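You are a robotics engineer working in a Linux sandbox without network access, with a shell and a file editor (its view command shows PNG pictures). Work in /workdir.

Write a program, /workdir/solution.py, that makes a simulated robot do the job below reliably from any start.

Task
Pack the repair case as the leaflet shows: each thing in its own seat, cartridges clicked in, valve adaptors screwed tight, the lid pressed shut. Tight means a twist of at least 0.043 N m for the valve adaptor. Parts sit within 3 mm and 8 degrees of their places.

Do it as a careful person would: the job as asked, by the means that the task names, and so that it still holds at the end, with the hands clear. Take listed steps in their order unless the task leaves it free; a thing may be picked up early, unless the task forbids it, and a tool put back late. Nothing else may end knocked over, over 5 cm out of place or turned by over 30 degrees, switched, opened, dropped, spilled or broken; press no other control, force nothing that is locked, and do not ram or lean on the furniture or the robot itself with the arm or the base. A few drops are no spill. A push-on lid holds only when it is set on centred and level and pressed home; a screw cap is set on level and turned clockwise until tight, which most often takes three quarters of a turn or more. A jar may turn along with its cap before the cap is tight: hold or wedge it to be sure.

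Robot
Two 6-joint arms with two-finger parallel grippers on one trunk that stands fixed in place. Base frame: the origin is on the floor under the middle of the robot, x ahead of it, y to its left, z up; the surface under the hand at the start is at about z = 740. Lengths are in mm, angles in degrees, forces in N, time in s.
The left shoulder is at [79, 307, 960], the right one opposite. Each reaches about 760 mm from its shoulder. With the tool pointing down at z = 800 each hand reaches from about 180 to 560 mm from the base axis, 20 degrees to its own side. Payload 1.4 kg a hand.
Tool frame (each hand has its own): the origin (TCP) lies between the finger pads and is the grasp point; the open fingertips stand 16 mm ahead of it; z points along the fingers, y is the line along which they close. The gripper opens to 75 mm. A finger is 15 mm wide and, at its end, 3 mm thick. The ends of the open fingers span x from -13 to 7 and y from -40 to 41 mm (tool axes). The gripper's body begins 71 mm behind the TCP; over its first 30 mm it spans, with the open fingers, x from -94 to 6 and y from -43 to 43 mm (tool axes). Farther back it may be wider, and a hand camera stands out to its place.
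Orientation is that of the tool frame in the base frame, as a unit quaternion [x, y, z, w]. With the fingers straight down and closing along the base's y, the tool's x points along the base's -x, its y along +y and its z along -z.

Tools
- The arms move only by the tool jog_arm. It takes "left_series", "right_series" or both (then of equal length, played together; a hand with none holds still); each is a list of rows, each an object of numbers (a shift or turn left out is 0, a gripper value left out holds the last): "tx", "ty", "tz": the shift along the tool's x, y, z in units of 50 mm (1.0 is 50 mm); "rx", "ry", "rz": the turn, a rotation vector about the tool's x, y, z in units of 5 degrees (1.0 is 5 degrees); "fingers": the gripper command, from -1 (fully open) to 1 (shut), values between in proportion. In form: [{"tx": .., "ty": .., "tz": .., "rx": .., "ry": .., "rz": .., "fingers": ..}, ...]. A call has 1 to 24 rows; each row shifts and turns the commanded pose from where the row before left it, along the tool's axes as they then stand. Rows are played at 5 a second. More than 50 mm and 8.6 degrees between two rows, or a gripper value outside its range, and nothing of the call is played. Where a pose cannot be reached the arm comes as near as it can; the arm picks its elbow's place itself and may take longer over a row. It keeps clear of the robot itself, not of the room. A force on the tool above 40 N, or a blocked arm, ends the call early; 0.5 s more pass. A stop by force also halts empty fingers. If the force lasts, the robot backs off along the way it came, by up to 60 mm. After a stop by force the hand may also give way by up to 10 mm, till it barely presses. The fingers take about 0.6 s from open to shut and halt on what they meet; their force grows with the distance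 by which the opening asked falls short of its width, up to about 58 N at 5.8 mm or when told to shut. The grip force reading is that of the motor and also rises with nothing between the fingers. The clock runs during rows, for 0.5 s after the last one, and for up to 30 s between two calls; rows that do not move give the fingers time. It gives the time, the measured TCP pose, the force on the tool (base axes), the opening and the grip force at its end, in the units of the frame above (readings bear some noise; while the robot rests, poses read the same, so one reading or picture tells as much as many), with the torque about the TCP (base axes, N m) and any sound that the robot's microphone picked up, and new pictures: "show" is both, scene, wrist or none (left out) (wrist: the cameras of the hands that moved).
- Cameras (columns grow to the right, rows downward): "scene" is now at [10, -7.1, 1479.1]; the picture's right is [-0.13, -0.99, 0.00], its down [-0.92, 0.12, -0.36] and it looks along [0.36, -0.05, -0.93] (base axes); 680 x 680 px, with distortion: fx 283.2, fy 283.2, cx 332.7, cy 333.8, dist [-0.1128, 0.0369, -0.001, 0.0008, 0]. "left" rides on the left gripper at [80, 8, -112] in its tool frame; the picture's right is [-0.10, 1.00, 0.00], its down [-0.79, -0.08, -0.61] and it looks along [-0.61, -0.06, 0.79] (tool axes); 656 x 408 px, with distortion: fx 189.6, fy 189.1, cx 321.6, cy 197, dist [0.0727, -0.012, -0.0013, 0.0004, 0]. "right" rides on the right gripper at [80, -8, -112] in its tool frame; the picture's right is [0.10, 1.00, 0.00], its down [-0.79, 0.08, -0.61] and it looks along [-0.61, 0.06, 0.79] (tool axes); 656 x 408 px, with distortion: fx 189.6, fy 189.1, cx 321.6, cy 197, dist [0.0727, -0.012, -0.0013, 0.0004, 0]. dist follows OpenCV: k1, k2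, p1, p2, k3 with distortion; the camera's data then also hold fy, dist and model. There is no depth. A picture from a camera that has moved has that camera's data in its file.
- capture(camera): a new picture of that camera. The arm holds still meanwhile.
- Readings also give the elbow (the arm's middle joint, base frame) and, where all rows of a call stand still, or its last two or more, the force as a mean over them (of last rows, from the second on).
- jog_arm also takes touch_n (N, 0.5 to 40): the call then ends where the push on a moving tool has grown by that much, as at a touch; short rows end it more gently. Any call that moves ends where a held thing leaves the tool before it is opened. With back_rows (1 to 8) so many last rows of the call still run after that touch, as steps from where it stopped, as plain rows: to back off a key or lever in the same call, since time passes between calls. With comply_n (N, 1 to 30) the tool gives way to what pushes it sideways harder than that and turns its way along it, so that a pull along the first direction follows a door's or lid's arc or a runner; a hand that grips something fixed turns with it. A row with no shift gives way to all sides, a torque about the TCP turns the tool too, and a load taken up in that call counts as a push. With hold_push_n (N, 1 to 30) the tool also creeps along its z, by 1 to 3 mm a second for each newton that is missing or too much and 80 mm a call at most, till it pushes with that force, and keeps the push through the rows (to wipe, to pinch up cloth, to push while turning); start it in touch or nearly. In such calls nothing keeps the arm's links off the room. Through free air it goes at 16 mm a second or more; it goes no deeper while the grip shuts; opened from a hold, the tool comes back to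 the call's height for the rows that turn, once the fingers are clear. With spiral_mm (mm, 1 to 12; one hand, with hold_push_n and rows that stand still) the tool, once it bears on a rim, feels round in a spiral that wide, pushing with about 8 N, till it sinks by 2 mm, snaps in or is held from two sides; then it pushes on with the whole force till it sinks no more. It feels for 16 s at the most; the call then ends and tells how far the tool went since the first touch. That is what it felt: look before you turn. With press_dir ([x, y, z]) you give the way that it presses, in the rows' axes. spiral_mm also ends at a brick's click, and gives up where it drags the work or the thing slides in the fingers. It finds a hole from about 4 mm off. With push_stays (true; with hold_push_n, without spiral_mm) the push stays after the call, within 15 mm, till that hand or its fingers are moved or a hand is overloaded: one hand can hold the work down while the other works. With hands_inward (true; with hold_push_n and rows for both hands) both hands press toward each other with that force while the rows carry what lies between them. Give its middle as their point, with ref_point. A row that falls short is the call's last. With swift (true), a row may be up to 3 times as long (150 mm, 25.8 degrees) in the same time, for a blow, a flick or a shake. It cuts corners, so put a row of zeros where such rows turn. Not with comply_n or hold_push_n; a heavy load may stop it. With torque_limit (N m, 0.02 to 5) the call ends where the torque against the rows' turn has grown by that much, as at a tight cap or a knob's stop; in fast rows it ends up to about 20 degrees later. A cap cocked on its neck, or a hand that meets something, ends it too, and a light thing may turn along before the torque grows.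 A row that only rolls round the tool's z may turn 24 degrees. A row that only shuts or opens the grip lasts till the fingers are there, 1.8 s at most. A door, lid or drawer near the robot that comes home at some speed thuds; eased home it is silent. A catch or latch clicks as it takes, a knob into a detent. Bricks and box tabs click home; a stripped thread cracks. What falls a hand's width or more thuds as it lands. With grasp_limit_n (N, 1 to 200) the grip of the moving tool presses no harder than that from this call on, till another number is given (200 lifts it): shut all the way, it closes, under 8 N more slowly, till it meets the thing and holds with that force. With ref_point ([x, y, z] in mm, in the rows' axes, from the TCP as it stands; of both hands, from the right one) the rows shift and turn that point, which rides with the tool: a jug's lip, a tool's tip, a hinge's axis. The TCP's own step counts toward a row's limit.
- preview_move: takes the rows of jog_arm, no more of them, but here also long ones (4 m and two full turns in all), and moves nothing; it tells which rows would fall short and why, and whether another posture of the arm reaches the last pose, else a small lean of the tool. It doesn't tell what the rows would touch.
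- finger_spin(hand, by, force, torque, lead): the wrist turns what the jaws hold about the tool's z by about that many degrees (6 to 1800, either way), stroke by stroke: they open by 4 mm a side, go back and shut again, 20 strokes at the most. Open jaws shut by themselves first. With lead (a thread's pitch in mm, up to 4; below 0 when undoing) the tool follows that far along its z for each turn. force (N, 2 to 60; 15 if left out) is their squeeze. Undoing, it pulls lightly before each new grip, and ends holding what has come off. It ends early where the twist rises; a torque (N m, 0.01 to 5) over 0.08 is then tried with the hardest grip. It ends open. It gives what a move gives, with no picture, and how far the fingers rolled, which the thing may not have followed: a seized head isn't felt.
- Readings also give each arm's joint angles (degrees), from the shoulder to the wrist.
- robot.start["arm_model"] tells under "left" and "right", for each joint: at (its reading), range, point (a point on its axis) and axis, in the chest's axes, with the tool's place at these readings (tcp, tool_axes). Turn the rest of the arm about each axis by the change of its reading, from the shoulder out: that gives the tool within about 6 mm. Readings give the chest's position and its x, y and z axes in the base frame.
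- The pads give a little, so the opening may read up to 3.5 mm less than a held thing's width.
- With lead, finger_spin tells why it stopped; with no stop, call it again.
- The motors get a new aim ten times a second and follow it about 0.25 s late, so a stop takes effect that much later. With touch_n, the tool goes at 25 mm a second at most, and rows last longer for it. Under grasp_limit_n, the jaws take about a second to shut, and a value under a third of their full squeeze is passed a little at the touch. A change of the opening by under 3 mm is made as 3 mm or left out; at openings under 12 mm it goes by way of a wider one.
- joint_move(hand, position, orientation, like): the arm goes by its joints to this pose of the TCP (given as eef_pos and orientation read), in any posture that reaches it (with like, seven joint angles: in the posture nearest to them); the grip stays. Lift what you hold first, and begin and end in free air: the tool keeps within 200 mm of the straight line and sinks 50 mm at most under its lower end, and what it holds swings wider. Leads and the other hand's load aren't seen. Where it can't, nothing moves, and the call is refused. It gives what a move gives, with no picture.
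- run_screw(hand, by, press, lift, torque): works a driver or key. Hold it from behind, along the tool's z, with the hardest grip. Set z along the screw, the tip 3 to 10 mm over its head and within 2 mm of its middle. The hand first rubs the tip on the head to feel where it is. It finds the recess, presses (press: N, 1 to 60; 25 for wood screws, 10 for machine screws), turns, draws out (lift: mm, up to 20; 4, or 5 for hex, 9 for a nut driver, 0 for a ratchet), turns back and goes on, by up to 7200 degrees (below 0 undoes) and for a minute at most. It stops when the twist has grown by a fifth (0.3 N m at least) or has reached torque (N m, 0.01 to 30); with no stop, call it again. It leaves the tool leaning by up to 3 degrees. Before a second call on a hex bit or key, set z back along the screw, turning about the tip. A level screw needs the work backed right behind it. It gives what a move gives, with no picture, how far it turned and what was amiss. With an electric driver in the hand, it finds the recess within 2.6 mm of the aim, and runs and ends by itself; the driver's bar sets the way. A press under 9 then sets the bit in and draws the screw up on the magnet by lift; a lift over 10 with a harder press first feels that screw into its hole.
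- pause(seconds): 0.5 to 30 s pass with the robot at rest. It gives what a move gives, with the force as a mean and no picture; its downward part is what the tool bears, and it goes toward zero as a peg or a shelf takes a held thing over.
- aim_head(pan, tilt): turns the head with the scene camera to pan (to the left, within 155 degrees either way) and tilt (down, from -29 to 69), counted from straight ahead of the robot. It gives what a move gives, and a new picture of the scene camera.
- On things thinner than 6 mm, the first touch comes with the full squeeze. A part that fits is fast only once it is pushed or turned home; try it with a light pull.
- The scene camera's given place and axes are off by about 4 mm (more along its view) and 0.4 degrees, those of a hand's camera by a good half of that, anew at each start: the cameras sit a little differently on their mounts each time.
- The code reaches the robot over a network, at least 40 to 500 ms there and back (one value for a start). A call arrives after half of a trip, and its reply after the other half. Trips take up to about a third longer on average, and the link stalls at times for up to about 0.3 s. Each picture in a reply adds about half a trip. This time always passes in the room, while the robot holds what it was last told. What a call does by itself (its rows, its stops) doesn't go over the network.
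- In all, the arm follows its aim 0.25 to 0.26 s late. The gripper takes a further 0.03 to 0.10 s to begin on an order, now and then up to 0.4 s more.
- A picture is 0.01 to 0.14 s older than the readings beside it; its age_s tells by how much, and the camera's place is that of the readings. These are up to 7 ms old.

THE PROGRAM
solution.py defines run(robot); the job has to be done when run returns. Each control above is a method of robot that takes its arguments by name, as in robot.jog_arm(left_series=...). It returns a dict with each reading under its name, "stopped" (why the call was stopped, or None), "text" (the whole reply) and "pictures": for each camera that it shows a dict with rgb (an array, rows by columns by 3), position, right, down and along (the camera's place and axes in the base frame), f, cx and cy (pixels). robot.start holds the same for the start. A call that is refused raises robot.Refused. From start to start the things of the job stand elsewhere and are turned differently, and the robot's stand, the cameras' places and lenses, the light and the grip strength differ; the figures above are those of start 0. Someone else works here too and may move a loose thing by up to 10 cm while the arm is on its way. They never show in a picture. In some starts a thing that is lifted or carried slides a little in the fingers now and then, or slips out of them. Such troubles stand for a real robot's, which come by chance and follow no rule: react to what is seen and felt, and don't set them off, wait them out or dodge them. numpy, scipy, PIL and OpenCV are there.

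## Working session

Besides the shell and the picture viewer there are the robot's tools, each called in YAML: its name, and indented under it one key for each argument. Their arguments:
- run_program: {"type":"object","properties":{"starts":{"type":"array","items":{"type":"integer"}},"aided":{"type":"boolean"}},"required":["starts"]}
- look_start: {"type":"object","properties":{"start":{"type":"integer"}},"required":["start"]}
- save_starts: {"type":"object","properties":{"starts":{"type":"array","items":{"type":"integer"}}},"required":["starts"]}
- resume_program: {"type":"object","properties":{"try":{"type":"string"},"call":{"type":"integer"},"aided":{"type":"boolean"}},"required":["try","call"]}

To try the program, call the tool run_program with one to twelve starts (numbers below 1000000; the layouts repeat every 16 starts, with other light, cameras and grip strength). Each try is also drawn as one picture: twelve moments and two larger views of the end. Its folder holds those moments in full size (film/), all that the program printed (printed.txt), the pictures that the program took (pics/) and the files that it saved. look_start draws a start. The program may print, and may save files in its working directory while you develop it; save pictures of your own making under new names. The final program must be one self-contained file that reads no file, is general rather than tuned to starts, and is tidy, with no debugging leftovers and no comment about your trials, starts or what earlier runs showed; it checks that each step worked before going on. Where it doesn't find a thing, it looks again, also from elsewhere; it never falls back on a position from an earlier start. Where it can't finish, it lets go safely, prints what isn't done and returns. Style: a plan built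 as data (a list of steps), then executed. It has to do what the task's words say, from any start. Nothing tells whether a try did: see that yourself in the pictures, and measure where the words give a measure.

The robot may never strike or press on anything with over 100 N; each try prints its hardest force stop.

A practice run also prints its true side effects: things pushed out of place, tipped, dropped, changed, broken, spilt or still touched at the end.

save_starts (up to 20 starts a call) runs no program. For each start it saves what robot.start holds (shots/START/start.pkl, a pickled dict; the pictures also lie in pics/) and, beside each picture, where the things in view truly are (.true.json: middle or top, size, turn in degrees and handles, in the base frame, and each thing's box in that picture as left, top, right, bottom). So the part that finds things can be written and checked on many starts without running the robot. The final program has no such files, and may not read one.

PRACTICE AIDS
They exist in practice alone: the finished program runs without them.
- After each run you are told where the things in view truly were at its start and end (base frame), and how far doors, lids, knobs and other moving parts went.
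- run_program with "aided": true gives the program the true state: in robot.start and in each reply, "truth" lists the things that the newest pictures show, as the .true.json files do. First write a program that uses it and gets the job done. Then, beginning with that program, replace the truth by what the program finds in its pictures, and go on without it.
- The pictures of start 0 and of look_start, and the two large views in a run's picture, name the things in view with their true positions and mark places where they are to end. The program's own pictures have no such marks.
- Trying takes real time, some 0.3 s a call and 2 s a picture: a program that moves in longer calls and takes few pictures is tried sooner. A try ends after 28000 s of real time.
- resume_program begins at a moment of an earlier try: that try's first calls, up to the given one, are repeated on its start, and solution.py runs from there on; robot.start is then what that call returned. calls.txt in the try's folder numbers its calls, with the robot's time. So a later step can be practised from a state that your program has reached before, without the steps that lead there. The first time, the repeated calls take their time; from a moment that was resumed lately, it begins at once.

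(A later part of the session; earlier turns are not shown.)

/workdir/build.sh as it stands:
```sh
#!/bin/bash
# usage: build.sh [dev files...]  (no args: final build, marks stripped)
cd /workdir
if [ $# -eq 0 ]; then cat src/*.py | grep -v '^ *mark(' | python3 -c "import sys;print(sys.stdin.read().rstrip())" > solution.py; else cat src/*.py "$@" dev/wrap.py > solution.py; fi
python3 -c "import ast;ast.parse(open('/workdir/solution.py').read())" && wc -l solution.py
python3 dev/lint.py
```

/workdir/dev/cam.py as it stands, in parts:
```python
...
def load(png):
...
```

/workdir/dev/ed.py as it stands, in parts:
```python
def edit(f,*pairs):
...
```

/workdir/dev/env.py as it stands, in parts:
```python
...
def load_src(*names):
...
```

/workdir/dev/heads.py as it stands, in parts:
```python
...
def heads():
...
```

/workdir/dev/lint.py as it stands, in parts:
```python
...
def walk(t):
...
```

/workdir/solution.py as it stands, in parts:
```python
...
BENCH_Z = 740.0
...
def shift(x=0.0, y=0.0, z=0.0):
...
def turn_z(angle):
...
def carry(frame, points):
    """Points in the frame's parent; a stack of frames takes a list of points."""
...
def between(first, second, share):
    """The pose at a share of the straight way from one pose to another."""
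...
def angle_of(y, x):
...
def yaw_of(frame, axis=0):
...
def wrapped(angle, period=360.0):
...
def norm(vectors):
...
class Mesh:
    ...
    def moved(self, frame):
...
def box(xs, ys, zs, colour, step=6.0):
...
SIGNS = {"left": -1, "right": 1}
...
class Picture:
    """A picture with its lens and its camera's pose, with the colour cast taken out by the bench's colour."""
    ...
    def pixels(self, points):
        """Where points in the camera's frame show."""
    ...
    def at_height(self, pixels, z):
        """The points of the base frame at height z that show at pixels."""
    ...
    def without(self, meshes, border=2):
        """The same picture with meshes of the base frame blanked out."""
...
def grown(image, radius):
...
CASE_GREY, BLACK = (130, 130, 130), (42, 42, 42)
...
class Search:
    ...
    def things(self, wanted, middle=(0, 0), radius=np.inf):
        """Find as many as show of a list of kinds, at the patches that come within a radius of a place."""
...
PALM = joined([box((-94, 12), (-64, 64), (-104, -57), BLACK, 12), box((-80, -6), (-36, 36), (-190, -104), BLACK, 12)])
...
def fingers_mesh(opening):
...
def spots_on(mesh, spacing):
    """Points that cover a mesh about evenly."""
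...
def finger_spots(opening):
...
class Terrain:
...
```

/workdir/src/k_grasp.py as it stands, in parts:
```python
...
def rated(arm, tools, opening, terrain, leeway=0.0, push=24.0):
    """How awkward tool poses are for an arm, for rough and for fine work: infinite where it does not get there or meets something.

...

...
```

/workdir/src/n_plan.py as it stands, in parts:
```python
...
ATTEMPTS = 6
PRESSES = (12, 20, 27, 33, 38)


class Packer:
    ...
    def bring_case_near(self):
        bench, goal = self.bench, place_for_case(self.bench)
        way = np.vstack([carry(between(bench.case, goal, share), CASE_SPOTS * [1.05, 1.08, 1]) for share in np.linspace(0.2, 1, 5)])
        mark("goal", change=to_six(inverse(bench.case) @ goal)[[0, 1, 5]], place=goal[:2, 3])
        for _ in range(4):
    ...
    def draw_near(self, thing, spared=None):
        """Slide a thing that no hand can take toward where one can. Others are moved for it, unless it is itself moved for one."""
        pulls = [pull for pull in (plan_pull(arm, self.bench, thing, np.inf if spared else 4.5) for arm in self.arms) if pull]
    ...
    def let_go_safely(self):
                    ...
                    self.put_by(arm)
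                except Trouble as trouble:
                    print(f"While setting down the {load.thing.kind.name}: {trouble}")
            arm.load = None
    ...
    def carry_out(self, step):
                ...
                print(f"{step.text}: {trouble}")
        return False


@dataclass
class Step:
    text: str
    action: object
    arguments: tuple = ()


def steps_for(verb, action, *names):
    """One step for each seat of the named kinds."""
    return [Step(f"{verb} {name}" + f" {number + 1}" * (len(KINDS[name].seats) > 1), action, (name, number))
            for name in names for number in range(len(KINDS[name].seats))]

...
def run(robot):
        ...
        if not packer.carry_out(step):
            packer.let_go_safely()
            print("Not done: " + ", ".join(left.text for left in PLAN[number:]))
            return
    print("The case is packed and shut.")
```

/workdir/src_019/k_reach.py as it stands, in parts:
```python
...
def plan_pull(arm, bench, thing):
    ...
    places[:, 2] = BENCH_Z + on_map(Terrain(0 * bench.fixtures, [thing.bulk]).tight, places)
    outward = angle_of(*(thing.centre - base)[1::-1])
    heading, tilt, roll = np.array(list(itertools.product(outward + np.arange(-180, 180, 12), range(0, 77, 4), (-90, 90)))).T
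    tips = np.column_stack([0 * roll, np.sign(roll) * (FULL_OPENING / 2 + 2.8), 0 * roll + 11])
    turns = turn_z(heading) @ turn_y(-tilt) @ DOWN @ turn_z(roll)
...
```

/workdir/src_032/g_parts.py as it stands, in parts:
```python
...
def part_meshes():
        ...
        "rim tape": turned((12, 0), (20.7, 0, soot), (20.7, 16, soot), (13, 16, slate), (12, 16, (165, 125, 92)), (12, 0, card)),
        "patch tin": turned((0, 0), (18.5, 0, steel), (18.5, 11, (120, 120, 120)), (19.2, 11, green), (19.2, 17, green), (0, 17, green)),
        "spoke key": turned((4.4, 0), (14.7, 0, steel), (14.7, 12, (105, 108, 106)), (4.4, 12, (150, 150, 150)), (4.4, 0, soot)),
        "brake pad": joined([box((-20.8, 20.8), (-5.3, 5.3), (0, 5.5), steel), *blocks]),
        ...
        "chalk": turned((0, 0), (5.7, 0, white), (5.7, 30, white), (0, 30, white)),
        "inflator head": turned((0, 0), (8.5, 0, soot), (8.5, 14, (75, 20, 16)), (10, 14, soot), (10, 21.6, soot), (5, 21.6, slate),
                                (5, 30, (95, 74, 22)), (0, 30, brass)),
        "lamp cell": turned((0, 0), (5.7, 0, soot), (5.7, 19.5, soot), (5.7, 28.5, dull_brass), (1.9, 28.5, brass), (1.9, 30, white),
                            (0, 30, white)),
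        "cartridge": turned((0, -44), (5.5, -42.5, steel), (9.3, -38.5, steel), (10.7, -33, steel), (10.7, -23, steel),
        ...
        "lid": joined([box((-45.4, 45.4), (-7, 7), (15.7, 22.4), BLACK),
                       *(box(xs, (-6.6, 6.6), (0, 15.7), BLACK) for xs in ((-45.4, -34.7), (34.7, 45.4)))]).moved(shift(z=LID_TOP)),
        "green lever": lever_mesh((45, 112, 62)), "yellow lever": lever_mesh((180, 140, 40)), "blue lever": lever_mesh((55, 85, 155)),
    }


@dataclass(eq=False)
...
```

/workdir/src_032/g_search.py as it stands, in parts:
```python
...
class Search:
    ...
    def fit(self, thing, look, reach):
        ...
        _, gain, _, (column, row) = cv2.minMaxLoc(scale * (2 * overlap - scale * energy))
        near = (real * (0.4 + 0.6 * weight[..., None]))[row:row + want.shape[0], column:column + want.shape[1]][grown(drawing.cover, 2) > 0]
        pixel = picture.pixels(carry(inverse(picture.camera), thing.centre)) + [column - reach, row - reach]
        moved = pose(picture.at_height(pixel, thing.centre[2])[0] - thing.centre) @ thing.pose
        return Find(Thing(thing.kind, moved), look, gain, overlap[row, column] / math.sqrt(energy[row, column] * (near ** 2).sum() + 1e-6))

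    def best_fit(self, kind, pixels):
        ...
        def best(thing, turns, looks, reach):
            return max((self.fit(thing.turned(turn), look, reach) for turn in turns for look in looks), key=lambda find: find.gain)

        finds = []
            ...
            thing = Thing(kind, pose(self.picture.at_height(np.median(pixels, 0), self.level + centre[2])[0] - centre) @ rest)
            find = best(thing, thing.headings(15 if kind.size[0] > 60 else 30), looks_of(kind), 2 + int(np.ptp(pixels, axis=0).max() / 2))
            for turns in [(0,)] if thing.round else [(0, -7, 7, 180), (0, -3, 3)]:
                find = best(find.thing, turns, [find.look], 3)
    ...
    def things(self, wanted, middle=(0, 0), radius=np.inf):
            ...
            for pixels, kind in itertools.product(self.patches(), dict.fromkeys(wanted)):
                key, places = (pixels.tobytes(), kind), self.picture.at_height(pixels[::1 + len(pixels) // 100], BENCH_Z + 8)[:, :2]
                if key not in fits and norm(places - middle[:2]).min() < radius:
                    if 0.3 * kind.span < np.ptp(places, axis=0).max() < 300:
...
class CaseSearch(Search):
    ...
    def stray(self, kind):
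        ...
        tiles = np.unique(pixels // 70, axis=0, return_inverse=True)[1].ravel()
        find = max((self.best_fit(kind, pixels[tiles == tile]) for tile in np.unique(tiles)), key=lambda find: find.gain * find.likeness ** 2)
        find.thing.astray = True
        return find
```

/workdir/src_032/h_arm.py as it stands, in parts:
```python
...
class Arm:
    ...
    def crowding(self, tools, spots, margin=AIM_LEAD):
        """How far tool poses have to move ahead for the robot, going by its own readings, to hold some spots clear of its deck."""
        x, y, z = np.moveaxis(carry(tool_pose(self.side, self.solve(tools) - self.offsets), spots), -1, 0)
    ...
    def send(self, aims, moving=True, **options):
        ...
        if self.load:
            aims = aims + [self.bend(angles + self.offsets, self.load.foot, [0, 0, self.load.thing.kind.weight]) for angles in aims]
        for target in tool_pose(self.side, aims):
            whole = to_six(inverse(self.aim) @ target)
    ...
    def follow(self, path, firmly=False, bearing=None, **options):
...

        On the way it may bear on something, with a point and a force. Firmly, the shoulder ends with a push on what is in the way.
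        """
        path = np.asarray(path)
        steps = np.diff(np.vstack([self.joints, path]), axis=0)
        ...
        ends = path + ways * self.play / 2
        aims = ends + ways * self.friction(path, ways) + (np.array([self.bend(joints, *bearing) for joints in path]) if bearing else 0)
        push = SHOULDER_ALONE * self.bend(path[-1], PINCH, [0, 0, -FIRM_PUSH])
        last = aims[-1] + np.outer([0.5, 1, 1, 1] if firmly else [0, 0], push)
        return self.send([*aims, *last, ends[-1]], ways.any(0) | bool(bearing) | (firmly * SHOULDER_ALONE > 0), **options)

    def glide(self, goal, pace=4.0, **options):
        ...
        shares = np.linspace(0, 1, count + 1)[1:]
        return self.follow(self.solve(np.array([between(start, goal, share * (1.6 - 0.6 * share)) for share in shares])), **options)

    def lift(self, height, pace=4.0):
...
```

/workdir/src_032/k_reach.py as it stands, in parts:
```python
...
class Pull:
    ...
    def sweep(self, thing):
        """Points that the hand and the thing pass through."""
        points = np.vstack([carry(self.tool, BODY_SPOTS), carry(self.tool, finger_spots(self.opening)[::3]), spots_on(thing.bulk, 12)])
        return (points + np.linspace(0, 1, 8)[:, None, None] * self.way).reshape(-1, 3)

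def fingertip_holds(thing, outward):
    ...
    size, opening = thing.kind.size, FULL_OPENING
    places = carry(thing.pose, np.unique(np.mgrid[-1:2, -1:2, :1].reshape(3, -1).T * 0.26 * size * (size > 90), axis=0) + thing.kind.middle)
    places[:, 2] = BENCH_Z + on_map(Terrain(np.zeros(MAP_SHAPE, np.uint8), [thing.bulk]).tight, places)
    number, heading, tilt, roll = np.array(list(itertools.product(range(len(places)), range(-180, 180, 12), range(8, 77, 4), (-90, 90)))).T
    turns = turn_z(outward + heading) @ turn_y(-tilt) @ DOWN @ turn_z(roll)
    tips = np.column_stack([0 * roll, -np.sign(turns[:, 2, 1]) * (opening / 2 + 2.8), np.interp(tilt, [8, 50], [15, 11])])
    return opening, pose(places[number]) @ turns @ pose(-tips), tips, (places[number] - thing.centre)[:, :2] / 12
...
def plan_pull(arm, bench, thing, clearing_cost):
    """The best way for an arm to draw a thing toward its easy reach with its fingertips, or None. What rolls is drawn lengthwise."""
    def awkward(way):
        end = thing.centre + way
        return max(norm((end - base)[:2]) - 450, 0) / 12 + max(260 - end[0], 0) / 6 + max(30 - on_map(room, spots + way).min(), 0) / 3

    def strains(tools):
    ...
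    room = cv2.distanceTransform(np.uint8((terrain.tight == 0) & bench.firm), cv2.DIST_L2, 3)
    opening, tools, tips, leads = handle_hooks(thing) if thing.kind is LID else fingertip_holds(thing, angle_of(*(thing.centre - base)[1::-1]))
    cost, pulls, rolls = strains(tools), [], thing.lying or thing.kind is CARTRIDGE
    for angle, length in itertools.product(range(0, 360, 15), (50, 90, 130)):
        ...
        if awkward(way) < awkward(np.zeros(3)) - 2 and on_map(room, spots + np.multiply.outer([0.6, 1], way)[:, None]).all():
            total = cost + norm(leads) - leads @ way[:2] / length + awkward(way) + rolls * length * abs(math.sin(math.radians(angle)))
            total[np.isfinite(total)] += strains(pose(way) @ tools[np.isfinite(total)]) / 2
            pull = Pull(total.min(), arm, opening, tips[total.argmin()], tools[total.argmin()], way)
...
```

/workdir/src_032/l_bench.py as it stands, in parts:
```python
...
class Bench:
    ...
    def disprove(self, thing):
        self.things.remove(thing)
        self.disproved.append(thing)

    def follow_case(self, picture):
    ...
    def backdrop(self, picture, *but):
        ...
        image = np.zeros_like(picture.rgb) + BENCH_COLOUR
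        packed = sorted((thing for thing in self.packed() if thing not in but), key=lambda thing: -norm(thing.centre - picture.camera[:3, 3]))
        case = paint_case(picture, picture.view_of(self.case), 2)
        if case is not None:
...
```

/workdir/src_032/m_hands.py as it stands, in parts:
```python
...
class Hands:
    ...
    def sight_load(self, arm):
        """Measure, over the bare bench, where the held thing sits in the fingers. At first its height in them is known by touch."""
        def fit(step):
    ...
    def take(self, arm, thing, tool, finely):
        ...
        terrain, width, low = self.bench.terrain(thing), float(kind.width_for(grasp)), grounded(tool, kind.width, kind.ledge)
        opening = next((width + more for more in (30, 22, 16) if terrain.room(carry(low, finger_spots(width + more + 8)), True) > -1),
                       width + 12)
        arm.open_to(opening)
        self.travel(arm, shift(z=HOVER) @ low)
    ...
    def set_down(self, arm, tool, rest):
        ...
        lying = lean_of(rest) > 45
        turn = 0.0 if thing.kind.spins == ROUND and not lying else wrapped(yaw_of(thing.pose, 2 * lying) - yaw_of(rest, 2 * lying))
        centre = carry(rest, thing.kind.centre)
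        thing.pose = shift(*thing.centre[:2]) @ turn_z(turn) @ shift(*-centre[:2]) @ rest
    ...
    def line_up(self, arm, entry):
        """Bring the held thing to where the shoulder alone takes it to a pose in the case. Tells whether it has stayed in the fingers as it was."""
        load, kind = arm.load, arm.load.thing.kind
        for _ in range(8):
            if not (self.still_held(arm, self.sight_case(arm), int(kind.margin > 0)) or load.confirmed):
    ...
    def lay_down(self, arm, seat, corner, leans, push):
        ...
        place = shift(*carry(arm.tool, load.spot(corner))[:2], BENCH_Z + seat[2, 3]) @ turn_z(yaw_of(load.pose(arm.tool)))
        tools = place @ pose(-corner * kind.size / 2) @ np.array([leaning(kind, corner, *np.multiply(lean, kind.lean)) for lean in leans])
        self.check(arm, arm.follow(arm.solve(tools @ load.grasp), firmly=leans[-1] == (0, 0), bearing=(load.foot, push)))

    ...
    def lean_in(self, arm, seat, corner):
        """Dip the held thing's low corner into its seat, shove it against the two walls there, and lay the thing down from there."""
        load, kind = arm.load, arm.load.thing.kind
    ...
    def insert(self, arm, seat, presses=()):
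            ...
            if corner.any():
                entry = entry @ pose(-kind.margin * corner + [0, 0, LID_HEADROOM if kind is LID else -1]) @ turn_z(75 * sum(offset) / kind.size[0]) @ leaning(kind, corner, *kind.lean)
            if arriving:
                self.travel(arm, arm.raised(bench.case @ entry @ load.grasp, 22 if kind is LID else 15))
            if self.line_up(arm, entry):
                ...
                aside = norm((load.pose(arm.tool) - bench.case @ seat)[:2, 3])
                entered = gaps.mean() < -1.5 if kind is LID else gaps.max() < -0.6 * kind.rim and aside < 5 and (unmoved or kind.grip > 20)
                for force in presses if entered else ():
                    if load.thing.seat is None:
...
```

```bash
cd /workdir; cat src/*.py > /tmp/before.py; cd dev; python3 - <<'E'
from ed import edit
edit('../src/g_parts.py',
('''(19.2, 11, green), (19.2, 17, green), (0, 17, green)),''','''(19.2, 11, green), (19.2, 17, green),
                            (0, 17, green)),'''),
('''(10, 21.6, soot), (5, 21.6, slate),
                                (5, 30,''','''(10, 21.6, soot),
                                (5, 21.6, slate), (5, 30,'''),
('''(1.9, 28.5, brass), (1.9, 30, white),
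                            (0, 30, white)),''','''(1.9, 28.5, brass),
                            (1.9, 30, white), (0, 30, white)),'''),
('''                       *(box(xs, (-6.6, 6.6), (0, 15.7), BLACK) for xs in ((-45.4, -34.7), (34.7, 45.4)))]).moved(shift(z=LID_TOP)),
''','''                       *(box(xs, (-6.6, 6.6), (0, 15.7), BLACK)
                         for xs in ((-45.4, -34.7), (34.7, 45.4)))]).moved(shift(z=LID_TOP)),
'''),
('''        "green lever": lever_mesh((45, 112, 62)), "yellow lever": lever_mesh((180, 140, 40)), "blue lever": lever_mesh((55, 85, 155)),
''','''        "green lever": lever_mesh((45, 112, 62)),
        "yellow lever": lever_mesh((180, 140, 40)),
        "blue lever": lever_mesh((55, 85, 155)),
'''))
edit('../src/g_search.py',
('''        near = (real * (0.4 + 0.6 * weight[..., None]))[row:row + want.shape[0], column:column + want.shape[1]][grown(drawing.cover, 2) > 0]
''','''        window = np.s_[row:row + want.shape[0], column:column + want.shape[1]]
        near = (real * (0.4 + 0.6 * weight[..., None]))[window][grown(drawing.cover, 2) > 0]
        likeness = overlap[row, column] / math.sqrt(energy[row, column] * (near ** 2).sum() + 1e-6)
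'''),
('''look, gain, overlap[row, column] / math.sqrt(energy[row, column] * (near ** 2).sum() + 1e-6))''','look, gain, likeness)'),
('''            return max((self.fit(thing.turned(turn), look, reach) for turn in turns for look in looks), key=lambda find: find.gain)
''','''            fits = (self.fit(thing.turned(turn), look, reach) for turn in turns for look in looks)
            return max(fits, key=lambda find: find.gain)
'''),
('''            find = best(thing, thing.headings(15 if kind.size[0] > 60 else 30), looks_of(kind), 2 + int(np.ptp(pixels, axis=0).max() / 2))
''','''            headings = thing.headings(15 if kind.size[0] > 60 else 30)
            find = best(thing, headings, looks_of(kind), 2 + int(np.ptp(pixels, axis=0).max() / 2))
'''),
('''                key, places = (pixels.tobytes(), kind), self.picture.at_height(pixels[::1 + len(pixels) // 100], BENCH_Z + 8)[:, :2]
''','''                key = pixels.tobytes(), kind
                places = self.picture.at_height(pixels[::1 + len(pixels) // 100], BENCH_Z + 8)[:, :2]
'''),
('''        find = max((self.best_fit(kind, pixels[tiles == tile]) for tile in np.unique(tiles)), key=lambda find: find.gain * find.likeness ** 2)
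''','''        finds = (self.best_fit(kind, pixels[tiles == tile]) for tile in np.unique(tiles))
        find = max(finds, key=lambda find: find.gain * find.likeness ** 2)
'''))
edit('../src/h_arm.py',
('''"""How far tool poses have to move ahead for the robot, going by its own readings, to hold some spots clear of its deck."""''','''"""How far tool poses have to move ahead for the robot, by its own readings, to hold some spots clear of its deck."""'''),
('''            aims = aims + [self.bend(angles + self.offsets, self.load.foot, [0, 0, self.load.thing.kind.weight]) for angles in aims]
''','''            weight = [0, 0, self.load.thing.kind.weight]
            aims = aims + [self.bend(angles + self.offsets, self.load.foot, weight) for angles in aims]
'''),
('''        On the way it may bear on something, with a point and a force. Firmly, the shoulder ends with a push on what is in the way.
''','''        On the way it may bear on something, with a point and a force. Firmly, the shoulder ends with a push on
        what is in the way.
'''),
('''        aims = ends + ways * self.friction(path, ways) + (np.array([self.bend(joints, *bearing) for joints in path]) if bearing else 0)
''','''        aims = ends + ways * self.friction(path, ways)
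        if bearing:
            aims += [self.bend(joints, *bearing) for joints in path]
'''),
('''        return self.follow(self.solve(np.array([between(start, goal, share * (1.6 - 0.6 * share)) for share in shares])), **options)
''','''        tools = np.array([between(start, goal, share * (1.6 - 0.6 * share)) for share in shares])
        return self.follow(self.solve(tools), **options)
'''))
edit('../src/k_grasp.py',
('''"""How awkward tool poses are for an arm, for rough and for fine work: infinite where it does not get there or meets something.''','''"""How awkward tool poses are for an arm, for rough and for fine work: infinite out of reach or where it meets something.'''))
edit('../src/k_reach.py',
('''        points = np.vstack([carry(self.tool, BODY_SPOTS), carry(self.tool, finger_spots(self.opening)[::3]), spots_on(thing.bulk, 12)])
''','''        hand = np.vstack([BODY_SPOTS, finger_spots(self.opening)[::3]])
        points = np.vstack([carry(self.tool, hand), spots_on(thing.bulk, 12)])
'''),
('''    places = carry(thing.pose, np.unique(np.mgrid[-1:2, -1:2, :1].reshape(3, -1).T * 0.26 * size * (size > 90), axis=0) + thing.kind.middle)
''','''    spots = np.unique(np.mgrid[-1:2, -1:2, :1].reshape(3, -1).T * 0.26 * size * (size > 90), axis=0)
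    places = carry(thing.pose, spots + thing.kind.middle)
'''),
('''    number, heading, tilt, roll = np.array(list(itertools.product(range(len(places)), range(-180, 180, 12), range(8, 77, 4), (-90, 90)))).T
''','''    number, heading, tilt, roll = np.array(list(itertools.product(
        range(len(places)), range(-180, 180, 12), range(8, 77, 4), (-90, 90)))).T
'''),
('''"""The best way for an arm to draw a thing toward its easy reach with its fingertips, or None. What rolls is drawn lengthwise."""''','''"""The best way for an arm's fingertips to draw a thing toward its easy reach, or None. What rolls is drawn lengthwise."""'''),
('''        end = thing.centre + way
        return max(norm((end - base)[:2]) - 450, 0) / 12 + max(260 - end[0], 0) / 6 + max(30 - on_map(room, spots + way).min(), 0) / 3
''','''        end, space = thing.centre + way, on_map(room, spots + way).min()
        return max(norm((end - base)[:2]) - 450, 0) / 12 + max(260 - end[0], 0) / 6 + max(30 - space, 0) / 3
'''),
('''    opening, tools, tips, leads = handle_hooks(thing) if thing.kind is LID else fingertip_holds(thing, angle_of(*(thing.centre - base)[1::-1]))
''','''    outward = angle_of(*(thing.centre - base)[1::-1])
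    opening, tools, tips, leads = handle_hooks(thing) if thing.kind is LID else fingertip_holds(thing, outward)
'''),
('''            total = cost + norm(leads) - leads @ way[:2] / length + awkward(way) + rolls * length * abs(math.sin(math.radians(angle)))
''','''            rolling = rolls * length * abs(math.sin(math.radians(angle)))
            total = cost + norm(leads) - leads @ way[:2] / length + awkward(way) + rolling
'''))
edit('../src/l_bench.py',
('''        packed = sorted((thing for thing in self.packed() if thing not in but), key=lambda thing: -norm(thing.centre - picture.camera[:3, 3]))
''','''        packed = [thing for thing in self.packed() if thing not in but]
        packed.sort(key=lambda thing: -norm(thing.centre - picture.camera[:3, 3]))
'''))
edit('../src/m_hands.py',
('''"""Measure, over the bare bench, where the held thing sits in the fingers. At first its height in them is known by touch."""''','''"""Measure, over the bare bench, where the held thing sits in the fingers. At first its height is known by touch."""'''),
('''        opening = next((width + more for more in (30, 22, 16) if terrain.room(carry(low, finger_spots(width + more + 8)), True) > -1),
                       width + 12)
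''','''        spare = (more for more in (30, 22, 16) if terrain.room(carry(low, finger_spots(width + more + 8)), True) > -1)
        opening = width + next(spare, 12)
'''),
('''        turn = 0.0 if thing.kind.spins == ROUND and not lying else wrapped(yaw_of(thing.pose, 2 * lying) - yaw_of(rest, 2 * lying))
''','''        turn = wrapped(yaw_of(thing.pose, 2 * lying) - yaw_of(rest, 2 * lying)) * (lying or thing.kind.spins != ROUND)
'''),
('''        """Bring the held thing to where the shoulder alone takes it to a pose in the case. Tells whether it has stayed in the fingers as it was."""
''','''        """Bring the held thing to where the shoulder alone takes it to a pose in the case. Tells whether it has stayed
        in the fingers as it was."""
'''),
('''        tools = place @ pose(-corner * kind.size / 2) @ np.array([leaning(kind, corner, *np.multiply(lean, kind.lean)) for lean in leans])
        self.check(arm, arm.follow(arm.solve(tools @ load.grasp), firmly''','''        leant = np.array([leaning(kind, corner, *np.multiply(lean, kind.lean)) for lean in leans])
        tools = place @ pose(-corner * kind.size / 2) @ leant @ load.grasp
        self.check(arm, arm.follow(arm.solve(tools), firmly'''),
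('''"""Dip the held thing's low corner into its seat, shove it against the two walls there, and lay the thing down from there."""''','''"""Dip the held thing's low corner into its seat, shove it against the two walls there, and lay the thing down."""'''),
('''                entry = entry @ pose(-kind.margin * corner + [0, 0, LID_HEADROOM if kind is LID else -1]) @ turn_z(75 * sum(offset) / kind.size[0]) @ leaning(kind, corner, *kind.lean)
''','''                entry = entry @ pose(-kind.margin * corner + [0, 0, LID_HEADROOM if kind is LID else -1])
                entry = entry @ turn_z(75 * sum(offset) / kind.size[0]) @ leaning(kind, corner, *kind.lean)
'''),
('''                entered = gaps.mean() < -1.5 if kind is LID else gaps.max() < -0.6 * kind.rim and aside < 5 and (unmoved or kind.grip > 20)
''','''                sunk = gaps.max() < -0.6 * kind.rim and aside < 5 and (unmoved or kind.grip > 20)
                entered = gaps.mean() < -1.5 if kind is LID else sunk
'''))
edit('../src/n_plan.py',
('''        way = np.vstack([carry(between(bench.case, goal, share), CASE_SPOTS * [1.05, 1.08, 1]) for share in np.linspace(0.2, 1, 5)])
''','''        spots = CASE_SPOTS * [1.05, 1.08, 1]
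        way = np.vstack([carry(between(bench.case, goal, share), spots) for share in np.linspace(0.2, 1, 5)])
'''),
('''"""Slide a thing that no hand can take toward where one can. Others are moved for it, unless it is itself moved for one."""''','''"""Slide a thing that no hand can take toward where one can. Others are moved for it, unless it makes way itself."""'''))
E
cd ..; ./build.sh; awk 'length>130' solution.py | wc -l; python3 dev/lint.py u; grep -n -i -E "start[0-9 ]|trial|run [0-9]|debug|todo|truth|pickle|open\(" solution.py | head; diff <(cat src/*.py) /tmp/before.py | grep -c '^<'
```

```text
2631 solution.py
attr? self ground 926
attr? self level 1000
attr? self ground 925
attr? self level 953
0
attr? self ground 926
attr? self level 1000
attr? self ground 925
attr? self level 953
unused ['_ROBOT', 'run'] []
645:                     (top, start + 0.8, end - 0.8, 0.8 - half, half - 0.8)], colour)
927:        rows, columns = (np.arange(span.start - reach, span.stop + reach) for span in drawing.window)
1181:        start = self.tool
1265:            start = self.joints - self.slack
1266:            self.send([start + bend / 2, start, start])
1967:            start = slide(picture, paint_case, picture.view_of(bench.case), 3, 45)
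2370:        start = arm.tool
2402:                which, start = np.unravel_index(runs.argmax(), runs.shape)
66
```

```bash
cd /workdir/dev; python3 - <<'E'
from ed import edit
edit('../src/l_bench.py',('''        self.things.remove(thing)
        self.disproved.append(thing)
''','''        self.things = [other for other in self.things if other is not thing]
        self.disproved.append(thing)
'''))
edit('../src/n_plan.py',('''PRESSES = (12, 20, 27, 33, 38)
''','''PRESSES = (12, 20, 27, 33, 38)
MISHAPS = (Trouble, ArithmeticError, LookupError, ValueError, cv2.error)
'''),
('''                except Trouble as trouble:
                    print(f"While''','''                except MISHAPS as trouble:
                    print(f"While'''),
('''            except Trouble as trouble:
                mark(''','''            except MISHAPS as trouble:
                mark('''),
('''            packer.let_go_safely()
            print("Not done: " + ", ".join(left.text for left in PLAN[number:]))
''','''            packer.give_up(PLAN[number:])
'''),
('''        return False


@dataclass
class Step:''','''        return False

    def give_up(self, steps):
        """Leave things safe, with the hands clear, and tell which steps are not done."""
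        try:
            self.let_go_safely()
            self.stand_clear()
        except MISHAPS as trouble:
            print(f"While standing clear: {trouble}")
        print("Not done: " + ", ".join(step.text for step in steps))


@dataclass
class Step:'''))
E
(python3 dry.py 0 2 > /tmp/d0.txt 2>&1 &  python3 dry.py 4 9 > /tmp/d1.txt 2>&1; wait); cat /tmp/d0.txt /tmp/d1.txt | cut -c1-420
python3 - <<'E'
from heads import *
G=load_src(); globals().update(G)
import time
for s,(d,T) in enumerate(heads()):
    if s not in (0,7): continue
    P=Picture(d).without([m.moved(parking(a)) for a in SIGNS for m in (PALM,fingers_mesh(75))],7); B=Bench(); B.survey(P); B.update(P)
    print(s,len(B.things),[k.name for k in B.missing()]); B.things[0].seat=B.things[0].kind.seats[0]; print(B.backdrop(P).shape)
E
cd ..; ./build.sh; tail -45 solution.py; cp -r src src_034
```

```text
0 24s n=31 gre:l38> gre:r0 yel:l0> yel:r0 blu:l0> blu:r0 car:r8 car:r8 key:l30> key:r0 tin:r0 tap:l38> tap:r0 pad:r0 pad:l0> pad:r0 ada:r0> ada:r30> ada:r0~15 ada:r23> ada:r30> ada:r0~15 cel:r0 cel:r30> cel:r0 hea:r0 cha:l0> cha:r0 pot:r0 PULLlid[ 626. -624.]r52/52[-129.  -18.] lid:r30> lid:r0
2 28s n=31 tap:l0> hea:l0> DRAGl0[-16.  97. -12.] gre:l30> gre:l0 PULLyel[792. 212.]l64/49[-130.   -7.] yel:l30> yel:l0 blu:l0/59 car:r0> car:r15 car:r38> car:r8 key:l23> key:l0 tin:l0 tap:l0 pad:l0 pad:l0 ada:r37> ada:r0~15 ada:r0> ada:r30> ada:r0~15 cel:l0> cel:r0 PULLcel[819. 334.]l76/34[-130.    0.] cel:l38> cel:r0 hea:l0 cha:l0 pot:l45> pot:r0 lid:r15
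4 42s n=35 cel:l0> cha:l0> hea:l0> blu:l0> tin:l0> key:l0> pad:l8> yel:l8> pad:l30> DRAGr0[-149.  195.    0.] gre:l8 yel:l0 blu:l0 car:r0> car:l23 car:r0> car:l23 key:l0 tin:l0/58 tap:l38> tap:l8/52 pad:l8 pad:l0/61 ada:r0> ada:l38> ada:l0~15 ada:r15> ada:r30> ada:l0~15 cel:l0 cel:l0 hea:l0 cha:l0 PULLpot[794. 317.]l72/52[-130.    0.] pot:l30> pot:l0 PULLlid[ 651. -413.]r40/54[-130.    0.] lid:r45/45
9 25s n=29 PULLgre[697. 140.]l44/54[-92.  92.] gre:l15> gre:r0 yel:l0> yel:r0 blu:l0> blu:r0 car:r8 car:r8 key:r0 tin:r0 tap:l23> tap:r0 pad:r8 pad:l38> pad:r0 ada:r38> ada:r0~15 ada:r0> ada:r30> ada:r0~15 cel:r0 cel:l0> cel:r0 hea:r8 cha:r23> cha:r0 pot:r0 lid:r30> lid:r0
0 17 ['patch tin']
(680, 680, 3)
7 15 ['lamp cell', 'chalk', 'glue pot']
(680, 680, 3)
2640 solution.py
attr? self ground 926
attr? self level 1000
attr? self ground 925
attr? self level 953
        return False

    def give_up(self, steps):
        """Leave things safe, with the hands clear, and tell which steps are not done."""
        try:
            self.let_go_safely()
            self.stand_clear()
        except MISHAPS as trouble:
            print(f"While standing clear: {trouble}")
        print("Not done: " + ", ".join(step.text for step in steps))


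@dataclass
class Step:
    text: str
    action: object
    arguments: tuple = ()


def steps_for(verb, action, *names):
    """One step for each seat of the named kinds."""
    return [Step(f"{verb} {name}" + f" {number + 1}" * (len(KINDS[name].seats) > 1), action, (name, number))
            for name in names for number in range(len(KINDS[name].seats))]


PLAN = [
    Step("look round", Packer.look_round),
    Step("bring the case near", Packer.bring_case_near),
    *steps_for("lay in", Packer.lay, "green lever", "yellow lever", "blue lever"),
    *steps_for("click in", Packer.click_in, "cartridge"),
    *steps_for("lay in", Packer.lay, "spoke key", "patch tin", "rim tape", "brake pad"),
    *steps_for("screw on", Packer.screw_on, "valve adaptor"),
    *steps_for("stand in", Packer.lay, "lamp cell", "inflator head", "chalk", "glue pot"),
    *steps_for("press on", Packer.click_in, "lid"),
    Step("stand clear", Packer.stand_clear),
]


def run(robot):
    packer = Packer(robot)
    for number, step in enumerate(PLAN):
        if not packer.carry_out(step):
            packer.give_up(PLAN[number:])
            return
    print("The case is packed and shut.")
```

```bash
cd /workdir; python3 - <<'E'
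import ast
t=ast.parse(open('solution.py').read())
for f in ast.walk(t):
    if isinstance(f,ast.FunctionDef):
        st={n.id for n in ast.walk(f) if isinstance(n,ast.Name) and isinstance(n.ctx,ast.Store)}|{a.arg for a in f.args.args}
        ld={n.id for n in ast.walk(f) if isinstance(n,ast.Name) and isinstance(n.ctx,ast.Load)}
        u=st-ld-{'_','self'}
        if u: print(f.name,u)
names={n.id for n in ast.walk(t) if isinstance(n,ast.Name) and isinstance(n.ctx,ast.Load)}|{n.attr for n in ast.walk(t) if isinstance(n,ast.Attribute) and isinstance(n.ctx,ast.Load)}
print([f.name for f in ast.walk(t) if isinstance(f,(ast.FunctionDef,ast.ClassDef)) and f.name not in names and not f.name.startswith('__')])
print({n.attr for n in ast.walk(t) if isinstance(n,ast.Attribute) and isinstance(n.ctx,ast.Store)}-names)
print({n.target.id for n in ast.walk(t) if isinstance(n,ast.AnnAssign)}-names)
E
```

```text
['run']
set()
set()
```

run_program:
  starts: [46,47,48,49]
  aided: false

```text
start 46: the program ran to its end; ended at 2731 s after 1102 calls; force stops 0; side effects: none; picture: runs/034_start46/film.png
truly, at the start (base frame, mm): repair case middle [567.0, -117.0, 751.0], turned 96.0 degrees; tyre lever middle [482.0, 333.0, 746.0], turned 166.0 degrees; tyre lever middle [692.0, 219.0, 746.0], turned -90.0 degrees; tyre lever middle [636.0, 312.0, 746.0], turned -69.0 degrees; rim tape middle [377.0, -89.0, 748.0], turned 44.0 degrees; patch tin middle [351.0, 162.0, 749.0], turned -154.0 degrees; round spoke key middle [456.0, 257.0, 746.0], turned -125.0 degrees; brake pad middle [379.0, 221.0, 747.0], turned -80.0 degrees; brake pad middle [539.0, 84.0, 747.0], turned -108.0 degrees; glue pot middle [532.0, 244.0, 755.0], turned -98.0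 degrees; marking chalk middle [480.0, 122.0, 755.0], turned -4.0 degrees; inflator head middle [491.0, 416.0, 755.0], turned -25.0 degrees; lamp cell middle [442.0, 49.0, 755.0], turned 68.0 degrees; lamp cell middle [358.0, 101.0, 755.0], turned 47.0 degrees; gas cartridge middle [391.0, -201.0, 751.0], turned 174.0 degrees; gas cartridge middle [396.0, -414.0, 751.0], turned 100.0 degrees
truly, at the end (base frame, mm): repair case middle [413.0, -134.0, 751.0], turned 95.0 degrees; tyre lever middle [359.0, -215.0, 752.0], turned 95.0 degrees; tyre lever middle [390.0, -212.0, 752.0], turned 95.0 degrees; tyre lever middle [421.0, -210.0, 752.0], turned 94.0 degrees; rim tape middle [471.0, -237.0, 754.0], turned -101.0 degrees; patch tin middle [467.0, -182.0, 755.0], turned -165.0 degrees; round spoke key middle [466.0, -131.0, 752.0], turned 59.0 degrees; brake pad middle [459.0, -94.0, 753.0], turned -85.0 degrees; brake pad middle [457.0, -68.0, 753.0], turned -85.0 degrees; glue pot middle [465.0, -37.0, 761.0], turned -93.0 degrees; marking chalk middle [464.0, -5.0, 761.0], turned 0.0 degrees; inflator head middle [425.0, -40.0, 761.0], turned -62.0 degrees; lamp cell middle [366.0, -19.0, 761.0], turned 59.0 degrees; lamp cell middle [339.0, -21.0, 761.0], turned -128.0 degrees; gas cartridge middle [352.0, -96.0, 759.0], turned 95.0 degrees; gas cartridge middle [390.0, -93.0, 759.0], turned 95.0 degrees
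The case is packed and shut.

start 47: the program ran to its end; ended at 3383 s after 1210 calls; force stops 0; side effects: none; picture: runs/034_start47/film.png
truly, at the start (base frame, mm): repair case middle [484.0, -116.0, 751.0], turned 92.0 degrees; tyre lever middle [520.0, 213.0, 746.0], turned -90.0 degrees; tyre lever middle [476.0, 384.0, 746.0], turned 137.0 degrees; tyre lever middle [674.0, 201.0, 746.0], turned 22.0 degrees; rim tape middle [397.0, 143.0, 748.0], turned 78.0 degrees; patch tin middle [342.0, 213.0, 749.0], turned 44.0 degrees; round spoke key middle [302.0, 129.0, 746.0], turned 4.0 degrees; brake pad middle [307.0, 292.0, 747.0], turned 37.0 degrees; brake pad middle [619.0, -26.0, 747.0], turned -176.0 degrees; glue pot middle [476.0, 69.0, 755.0], turned 105.0 degrees; marking chalk middle [340.0, 19.0, 755.0], turned -128.0 degrees; inflator head middle [357.0, -258.0, 755.0], turned 58.0 degrees; lamp cell middle [536.0, 124.0, 755.0], turned 46.0 degrees; lamp cell middle [621.0, 37.0, 755.0], turned 33.0 degrees; gas cartridge middle [295.0, -419.0, 751.0], turned -25.0 degrees; gas cartridge middle [343.0, -547.0, 751.0], turned -57.0 degrees
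truly, at the end (base frame, mm): repair case middle [428.0, -128.0, 751.0], turned 112.0 degrees; tyre lever middle [399.0, -220.0, 752.0], turned 112.0 degrees; tyre lever middle [429.0, -210.0, 752.0], turned 112.0 degrees; tyre lever middle [458.0, -198.0, 752.0], turned 112.0 degrees; rim tape middle [514.0, -209.0, 754.0], turned -140.0 degrees; patch tin middle [494.0, -157.0, 755.0], turned 51.0 degrees; round spoke key middle [478.0, -109.0, 752.0], turned 146.0 degrees; brake pad middle [460.0, -76.0, 753.0], turned -68.0 degrees; brake pad middle [450.0, -52.0, 753.0], turned -68.0 degrees; glue pot middle [448.0, -19.0, 761.0], turned 82.0 degrees; marking chalk middle [439.0, 11.0, 761.0], turned -93.0 degrees; inflator head middle [412.0, -35.0, 761.0], turned 95.0 degrees; lamp cell middle [324.0, -42.0, 761.0], turned 23.0 degrees; lamp cell middle [349.0, -32.0, 761.0], turned -20.0 degrees; gas cartridge middle [394.0, -96.0, 759.0], turned 111.0 degrees; gas cartridge middle [359.0, -111.0, 759.0], turned 112.0 degrees
stand in chalk: the chalk is out of reach
press on lid: the lid is out of reach
press on lid: the lid is out of reach
press on lid: the lid is out of reach
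press on lid: the lid is out of reach
The case is packed and shut.

start 48: the program ran to its end; ended at 2710 s after 1077 calls; force stops 0; side effects: none; picture: runs/034_start48/film.png
truly, at the start (base frame, mm): repair case middle [453.0, -204.0, 751.0], turned -90.0 degrees; tyre lever middle [526.0, 114.0, 746.0], turned 87.0 degrees; tyre lever middle [338.0, 217.0, 746.0], turned 47.0 degrees; tyre lever middle [638.0, 188.0, 746.0], turned -160.0 degrees; rim tape middle [595.0, 21.0, 748.0], turned -33.0 degrees; patch tin middle [436.0, 14.0, 749.0], turned -72.0 degrees; round spoke key middle [589.0, 93.0, 746.0], turned 84.0 degrees; brake pad middle [421.0, 160.0, 747.0], turned -96.0 degrees; brake pad middle [354.0, 31.0, 747.0], turned 178.0 degrees; glue pot middle [307.0, -202.0, 755.0], turned -69.0 degrees; marking chalk middle [517.0, 265.0, 755.0], turned -29.0 degrees; inflator head middle [311.0, -53.0, 755.0], turned 30.0 degrees; lamp cell middle [610.0, -92.0, 755.0], turned -157.0 degrees; lamp cell middle [301.0, -1.0, 755.0], turned -160.0 degrees; gas cartridge middle [371.0, -470.0, 751.0], turned 134.0 degrees; gas cartridge middle [411.0, -623.0, 751.0], turned -11.0 degrees
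truly, at the end (base frame, mm): repair case middle [450.0, -204.0, 751.0], turned -91.0 degrees; tyre lever middle [512.0, -130.0, 752.0], turned -91.0 degrees; tyre lever middle [480.0, -128.0, 752.0], turned -91.0 degrees; tyre lever middle [450.0, -128.0, 752.0], turned -91.0 degrees; rim tape middle [400.0, -95.0, 754.0], turned -92.0 degrees; patch tin middle [400.0, -152.0, 755.0], turned -104.0 degrees; round spoke key middle [396.0, -201.0, 752.0], turned 173.0 degrees; brake pad middle [399.0, -265.0, 753.0], turned -91.0 degrees; brake pad middle [399.0, -240.0, 753.0], turned 89.0 degrees; glue pot middle [387.0, -296.0, 761.0], turned 125.0 degrees; marking chalk middle [385.0, -327.0, 761.0], turned -90.0 degrees; inflator head middle [426.0, -296.0, 761.0], turned -17.0 degrees; lamp cell middle [484.0, -323.0, 761.0], turned -143.0 degrees; lamp cell middle [511.0, -323.0, 761.0], turned 168.0 degrees; gas cartridge middle [506.0, -248.0, 759.0], turned -91.0 degrees; gas cartridge middle [468.0, -246.0, 759.0], turned -92.0 degrees
The case is packed and shut.

start 49: the program ran to its end; ended at 2784 s after 1166 calls; force stops 0; side effects: none; picture: runs/034_start49/film.png
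truly, at the start (base frame, mm): repair case middle [485.0, -157.0, 751.0], turned 97.0 degrees; tyre lever middle [516.0, 113.0, 746.0], turned 6.0 degrees; tyre lever middle [448.0, 282.0, 746.0], turned -87.0 degrees; tyre lever middle [776.0, 146.0, 746.0], turned 39.0 degrees; rim tape middle [391.0, 139.0, 748.0], turned 40.0 degrees; patch tin middle [375.0, 245.0, 749.0], turned 156.0 degrees; round spoke key middle [684.0, 113.0, 746.0], turned 84.0 degrees; brake pad middle [663.0, -40.0, 747.0], turned -83.0 degrees; brake pad middle [451.0, 57.0, 747.0], turned -163.0 degrees; glue pot middle [320.0, 168.0, 755.0], turned 129.0 degrees; marking chalk middle [323.0, 342.0, 755.0], turned -164.0 degrees; inflator head middle [349.0, -108.0, 755.0], turned -49.0 degrees; lamp cell middle [388.0, 79.0, 755.0], turned -69.0 degrees; lamp cell middle [568.0, 195.0, 755.0], turned 170.0 degrees; gas cartridge middle [391.0, -406.0, 751.0], turned -74.0 degrees; gas cartridge middle [375.0, -574.0, 751.0], turned 145.0 degrees
truly, at the end (base frame, mm): repair case middle [440.0, -153.0, 751.0], turned 109.0 degrees; tyre lever middle [408.0, -245.0, 752.0], turned 109.0 degrees; tyre lever middle [437.0, -235.0, 752.0], turned 109.0 degrees; tyre lever middle [467.0, -225.0, 752.0], turned 109.0 degrees; rim tape middle [523.0, -239.0, 754.0], turned 13.0 degrees; patch tin middle [505.0, -186.0, 755.0], turned 55.0 degrees; round spoke key middle [491.0, -138.0, 752.0], turned 88.0 degrees; brake pad middle [466.0, -78.0, 753.0], turned -71.0 degrees; brake pad middle [475.0, -103.0, 753.0], turned -71.0 degrees; glue pot middle [466.0, -46.0, 761.0], turned 73.0 degrees; marking chalk middle [458.0, -16.0, 761.0], turned 35.0 degrees; inflator head middle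 [430.0, -60.0, 761.0], turned -14.0 degrees; lamp cell middle [341.0, -62.0, 761.0], turned 99.0 degrees; lamp cell middle [367.0, -54.0, 761.0], turned 98.0 degrees; gas cartridge middle [372.0, -132.0, 759.0], turned 109.0 degrees; gas cartridge middle [408.0, -120.0, 759.0], turned 109.0 degrees
lay in green lever: the fingers missed the green lever
stand in lamp cell 2: the arm was stopped
The case is packed and shut.
```

View /workdir/runs/034_start47/film.png

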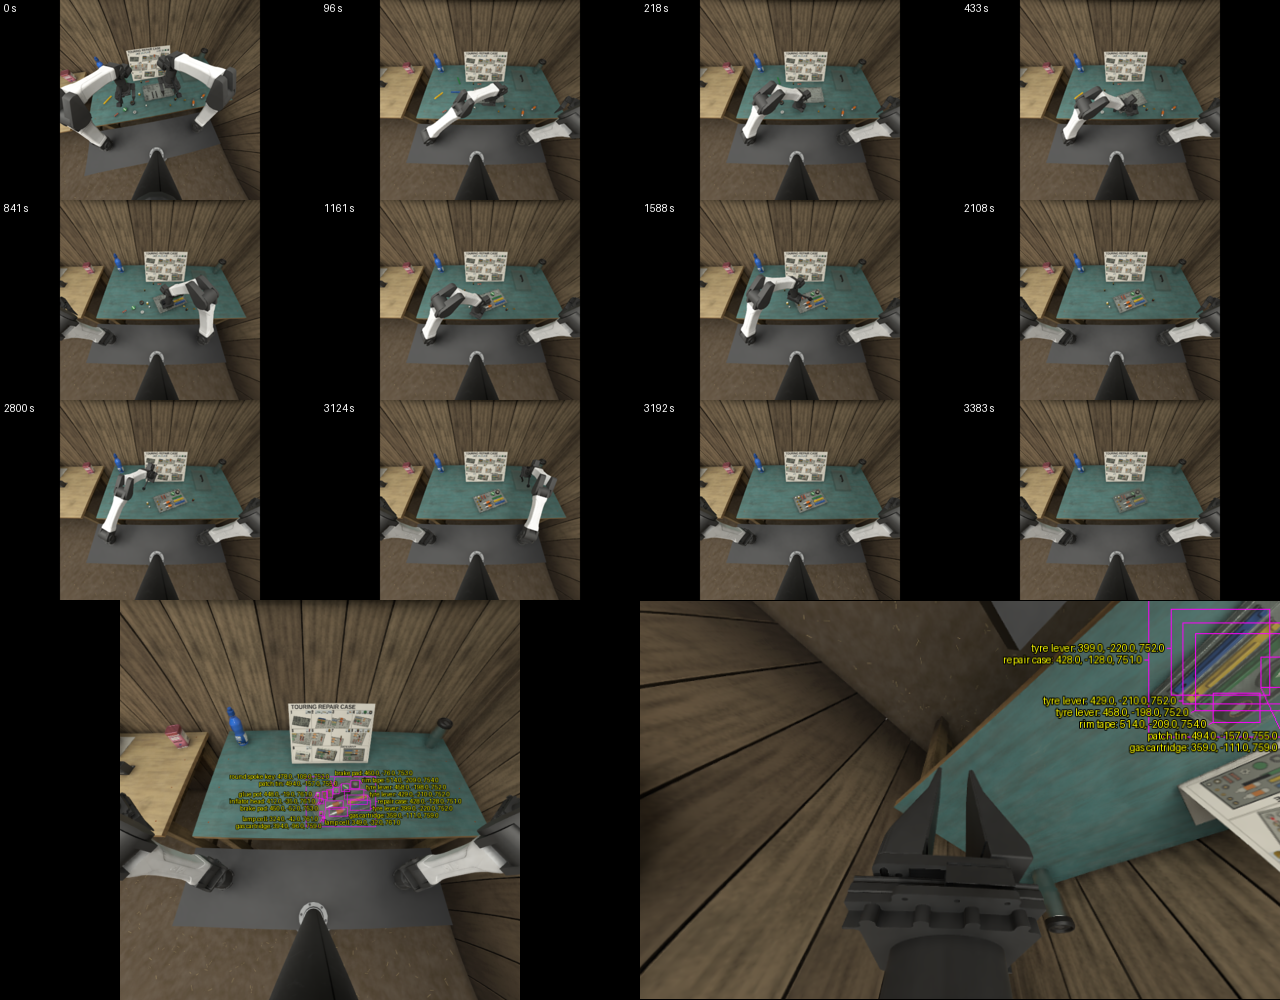

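```bash
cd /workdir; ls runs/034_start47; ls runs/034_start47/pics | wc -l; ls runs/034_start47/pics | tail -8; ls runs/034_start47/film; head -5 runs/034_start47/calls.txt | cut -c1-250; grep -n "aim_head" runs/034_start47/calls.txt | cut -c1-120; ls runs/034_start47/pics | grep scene
```

```text
calls.txt
film
film.png
pics
printed.txt
solution.py
430
952_left.json
952_left.png
964_left.json
964_left.png
974_left.json
974_left.png
988_left.json
988_left.png
00_0s.png
01_96s.png
02_218s.png
03_433s.png
04_841s.png
05_1161s.png
06_1588s.png
07_2108s.png
08_2800s.png
09_3124s.png
10_3192s.png
11_3383s.png
1 2.4 s jog_arm
2 3.4 s joint_move
3 7.9 s jog_arm
4 10.5 s jog_arm
5 11.6 s joint_move
7:7 17.5 s aim_head
749:749 2108.4 s aim_head
762:762 2152.3 s aim_head
1042:1042 2967.5 s aim_head
1117:1117 3139.6 s aim_head
1125:1125 3166.3 s aim_head
1133:1133 3192.2 s aim_head
1141:1141 3218.4 s aim_head
1210:1210 3382.3 s aim_head
000_scene.json
000_scene.png
009_scene.json
009_scene.png
1112_scene.json
1112_scene.png
1188_scene.json
1188_scene.png
1196_scene.json
1196_scene.png
1204_scene.json
1204_scene.png
1212_scene.json
1212_scene.png
1281_scene.json
1281_scene.png
813_scene.json
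813_scene.png
826_scene.json
826_scene.png
```

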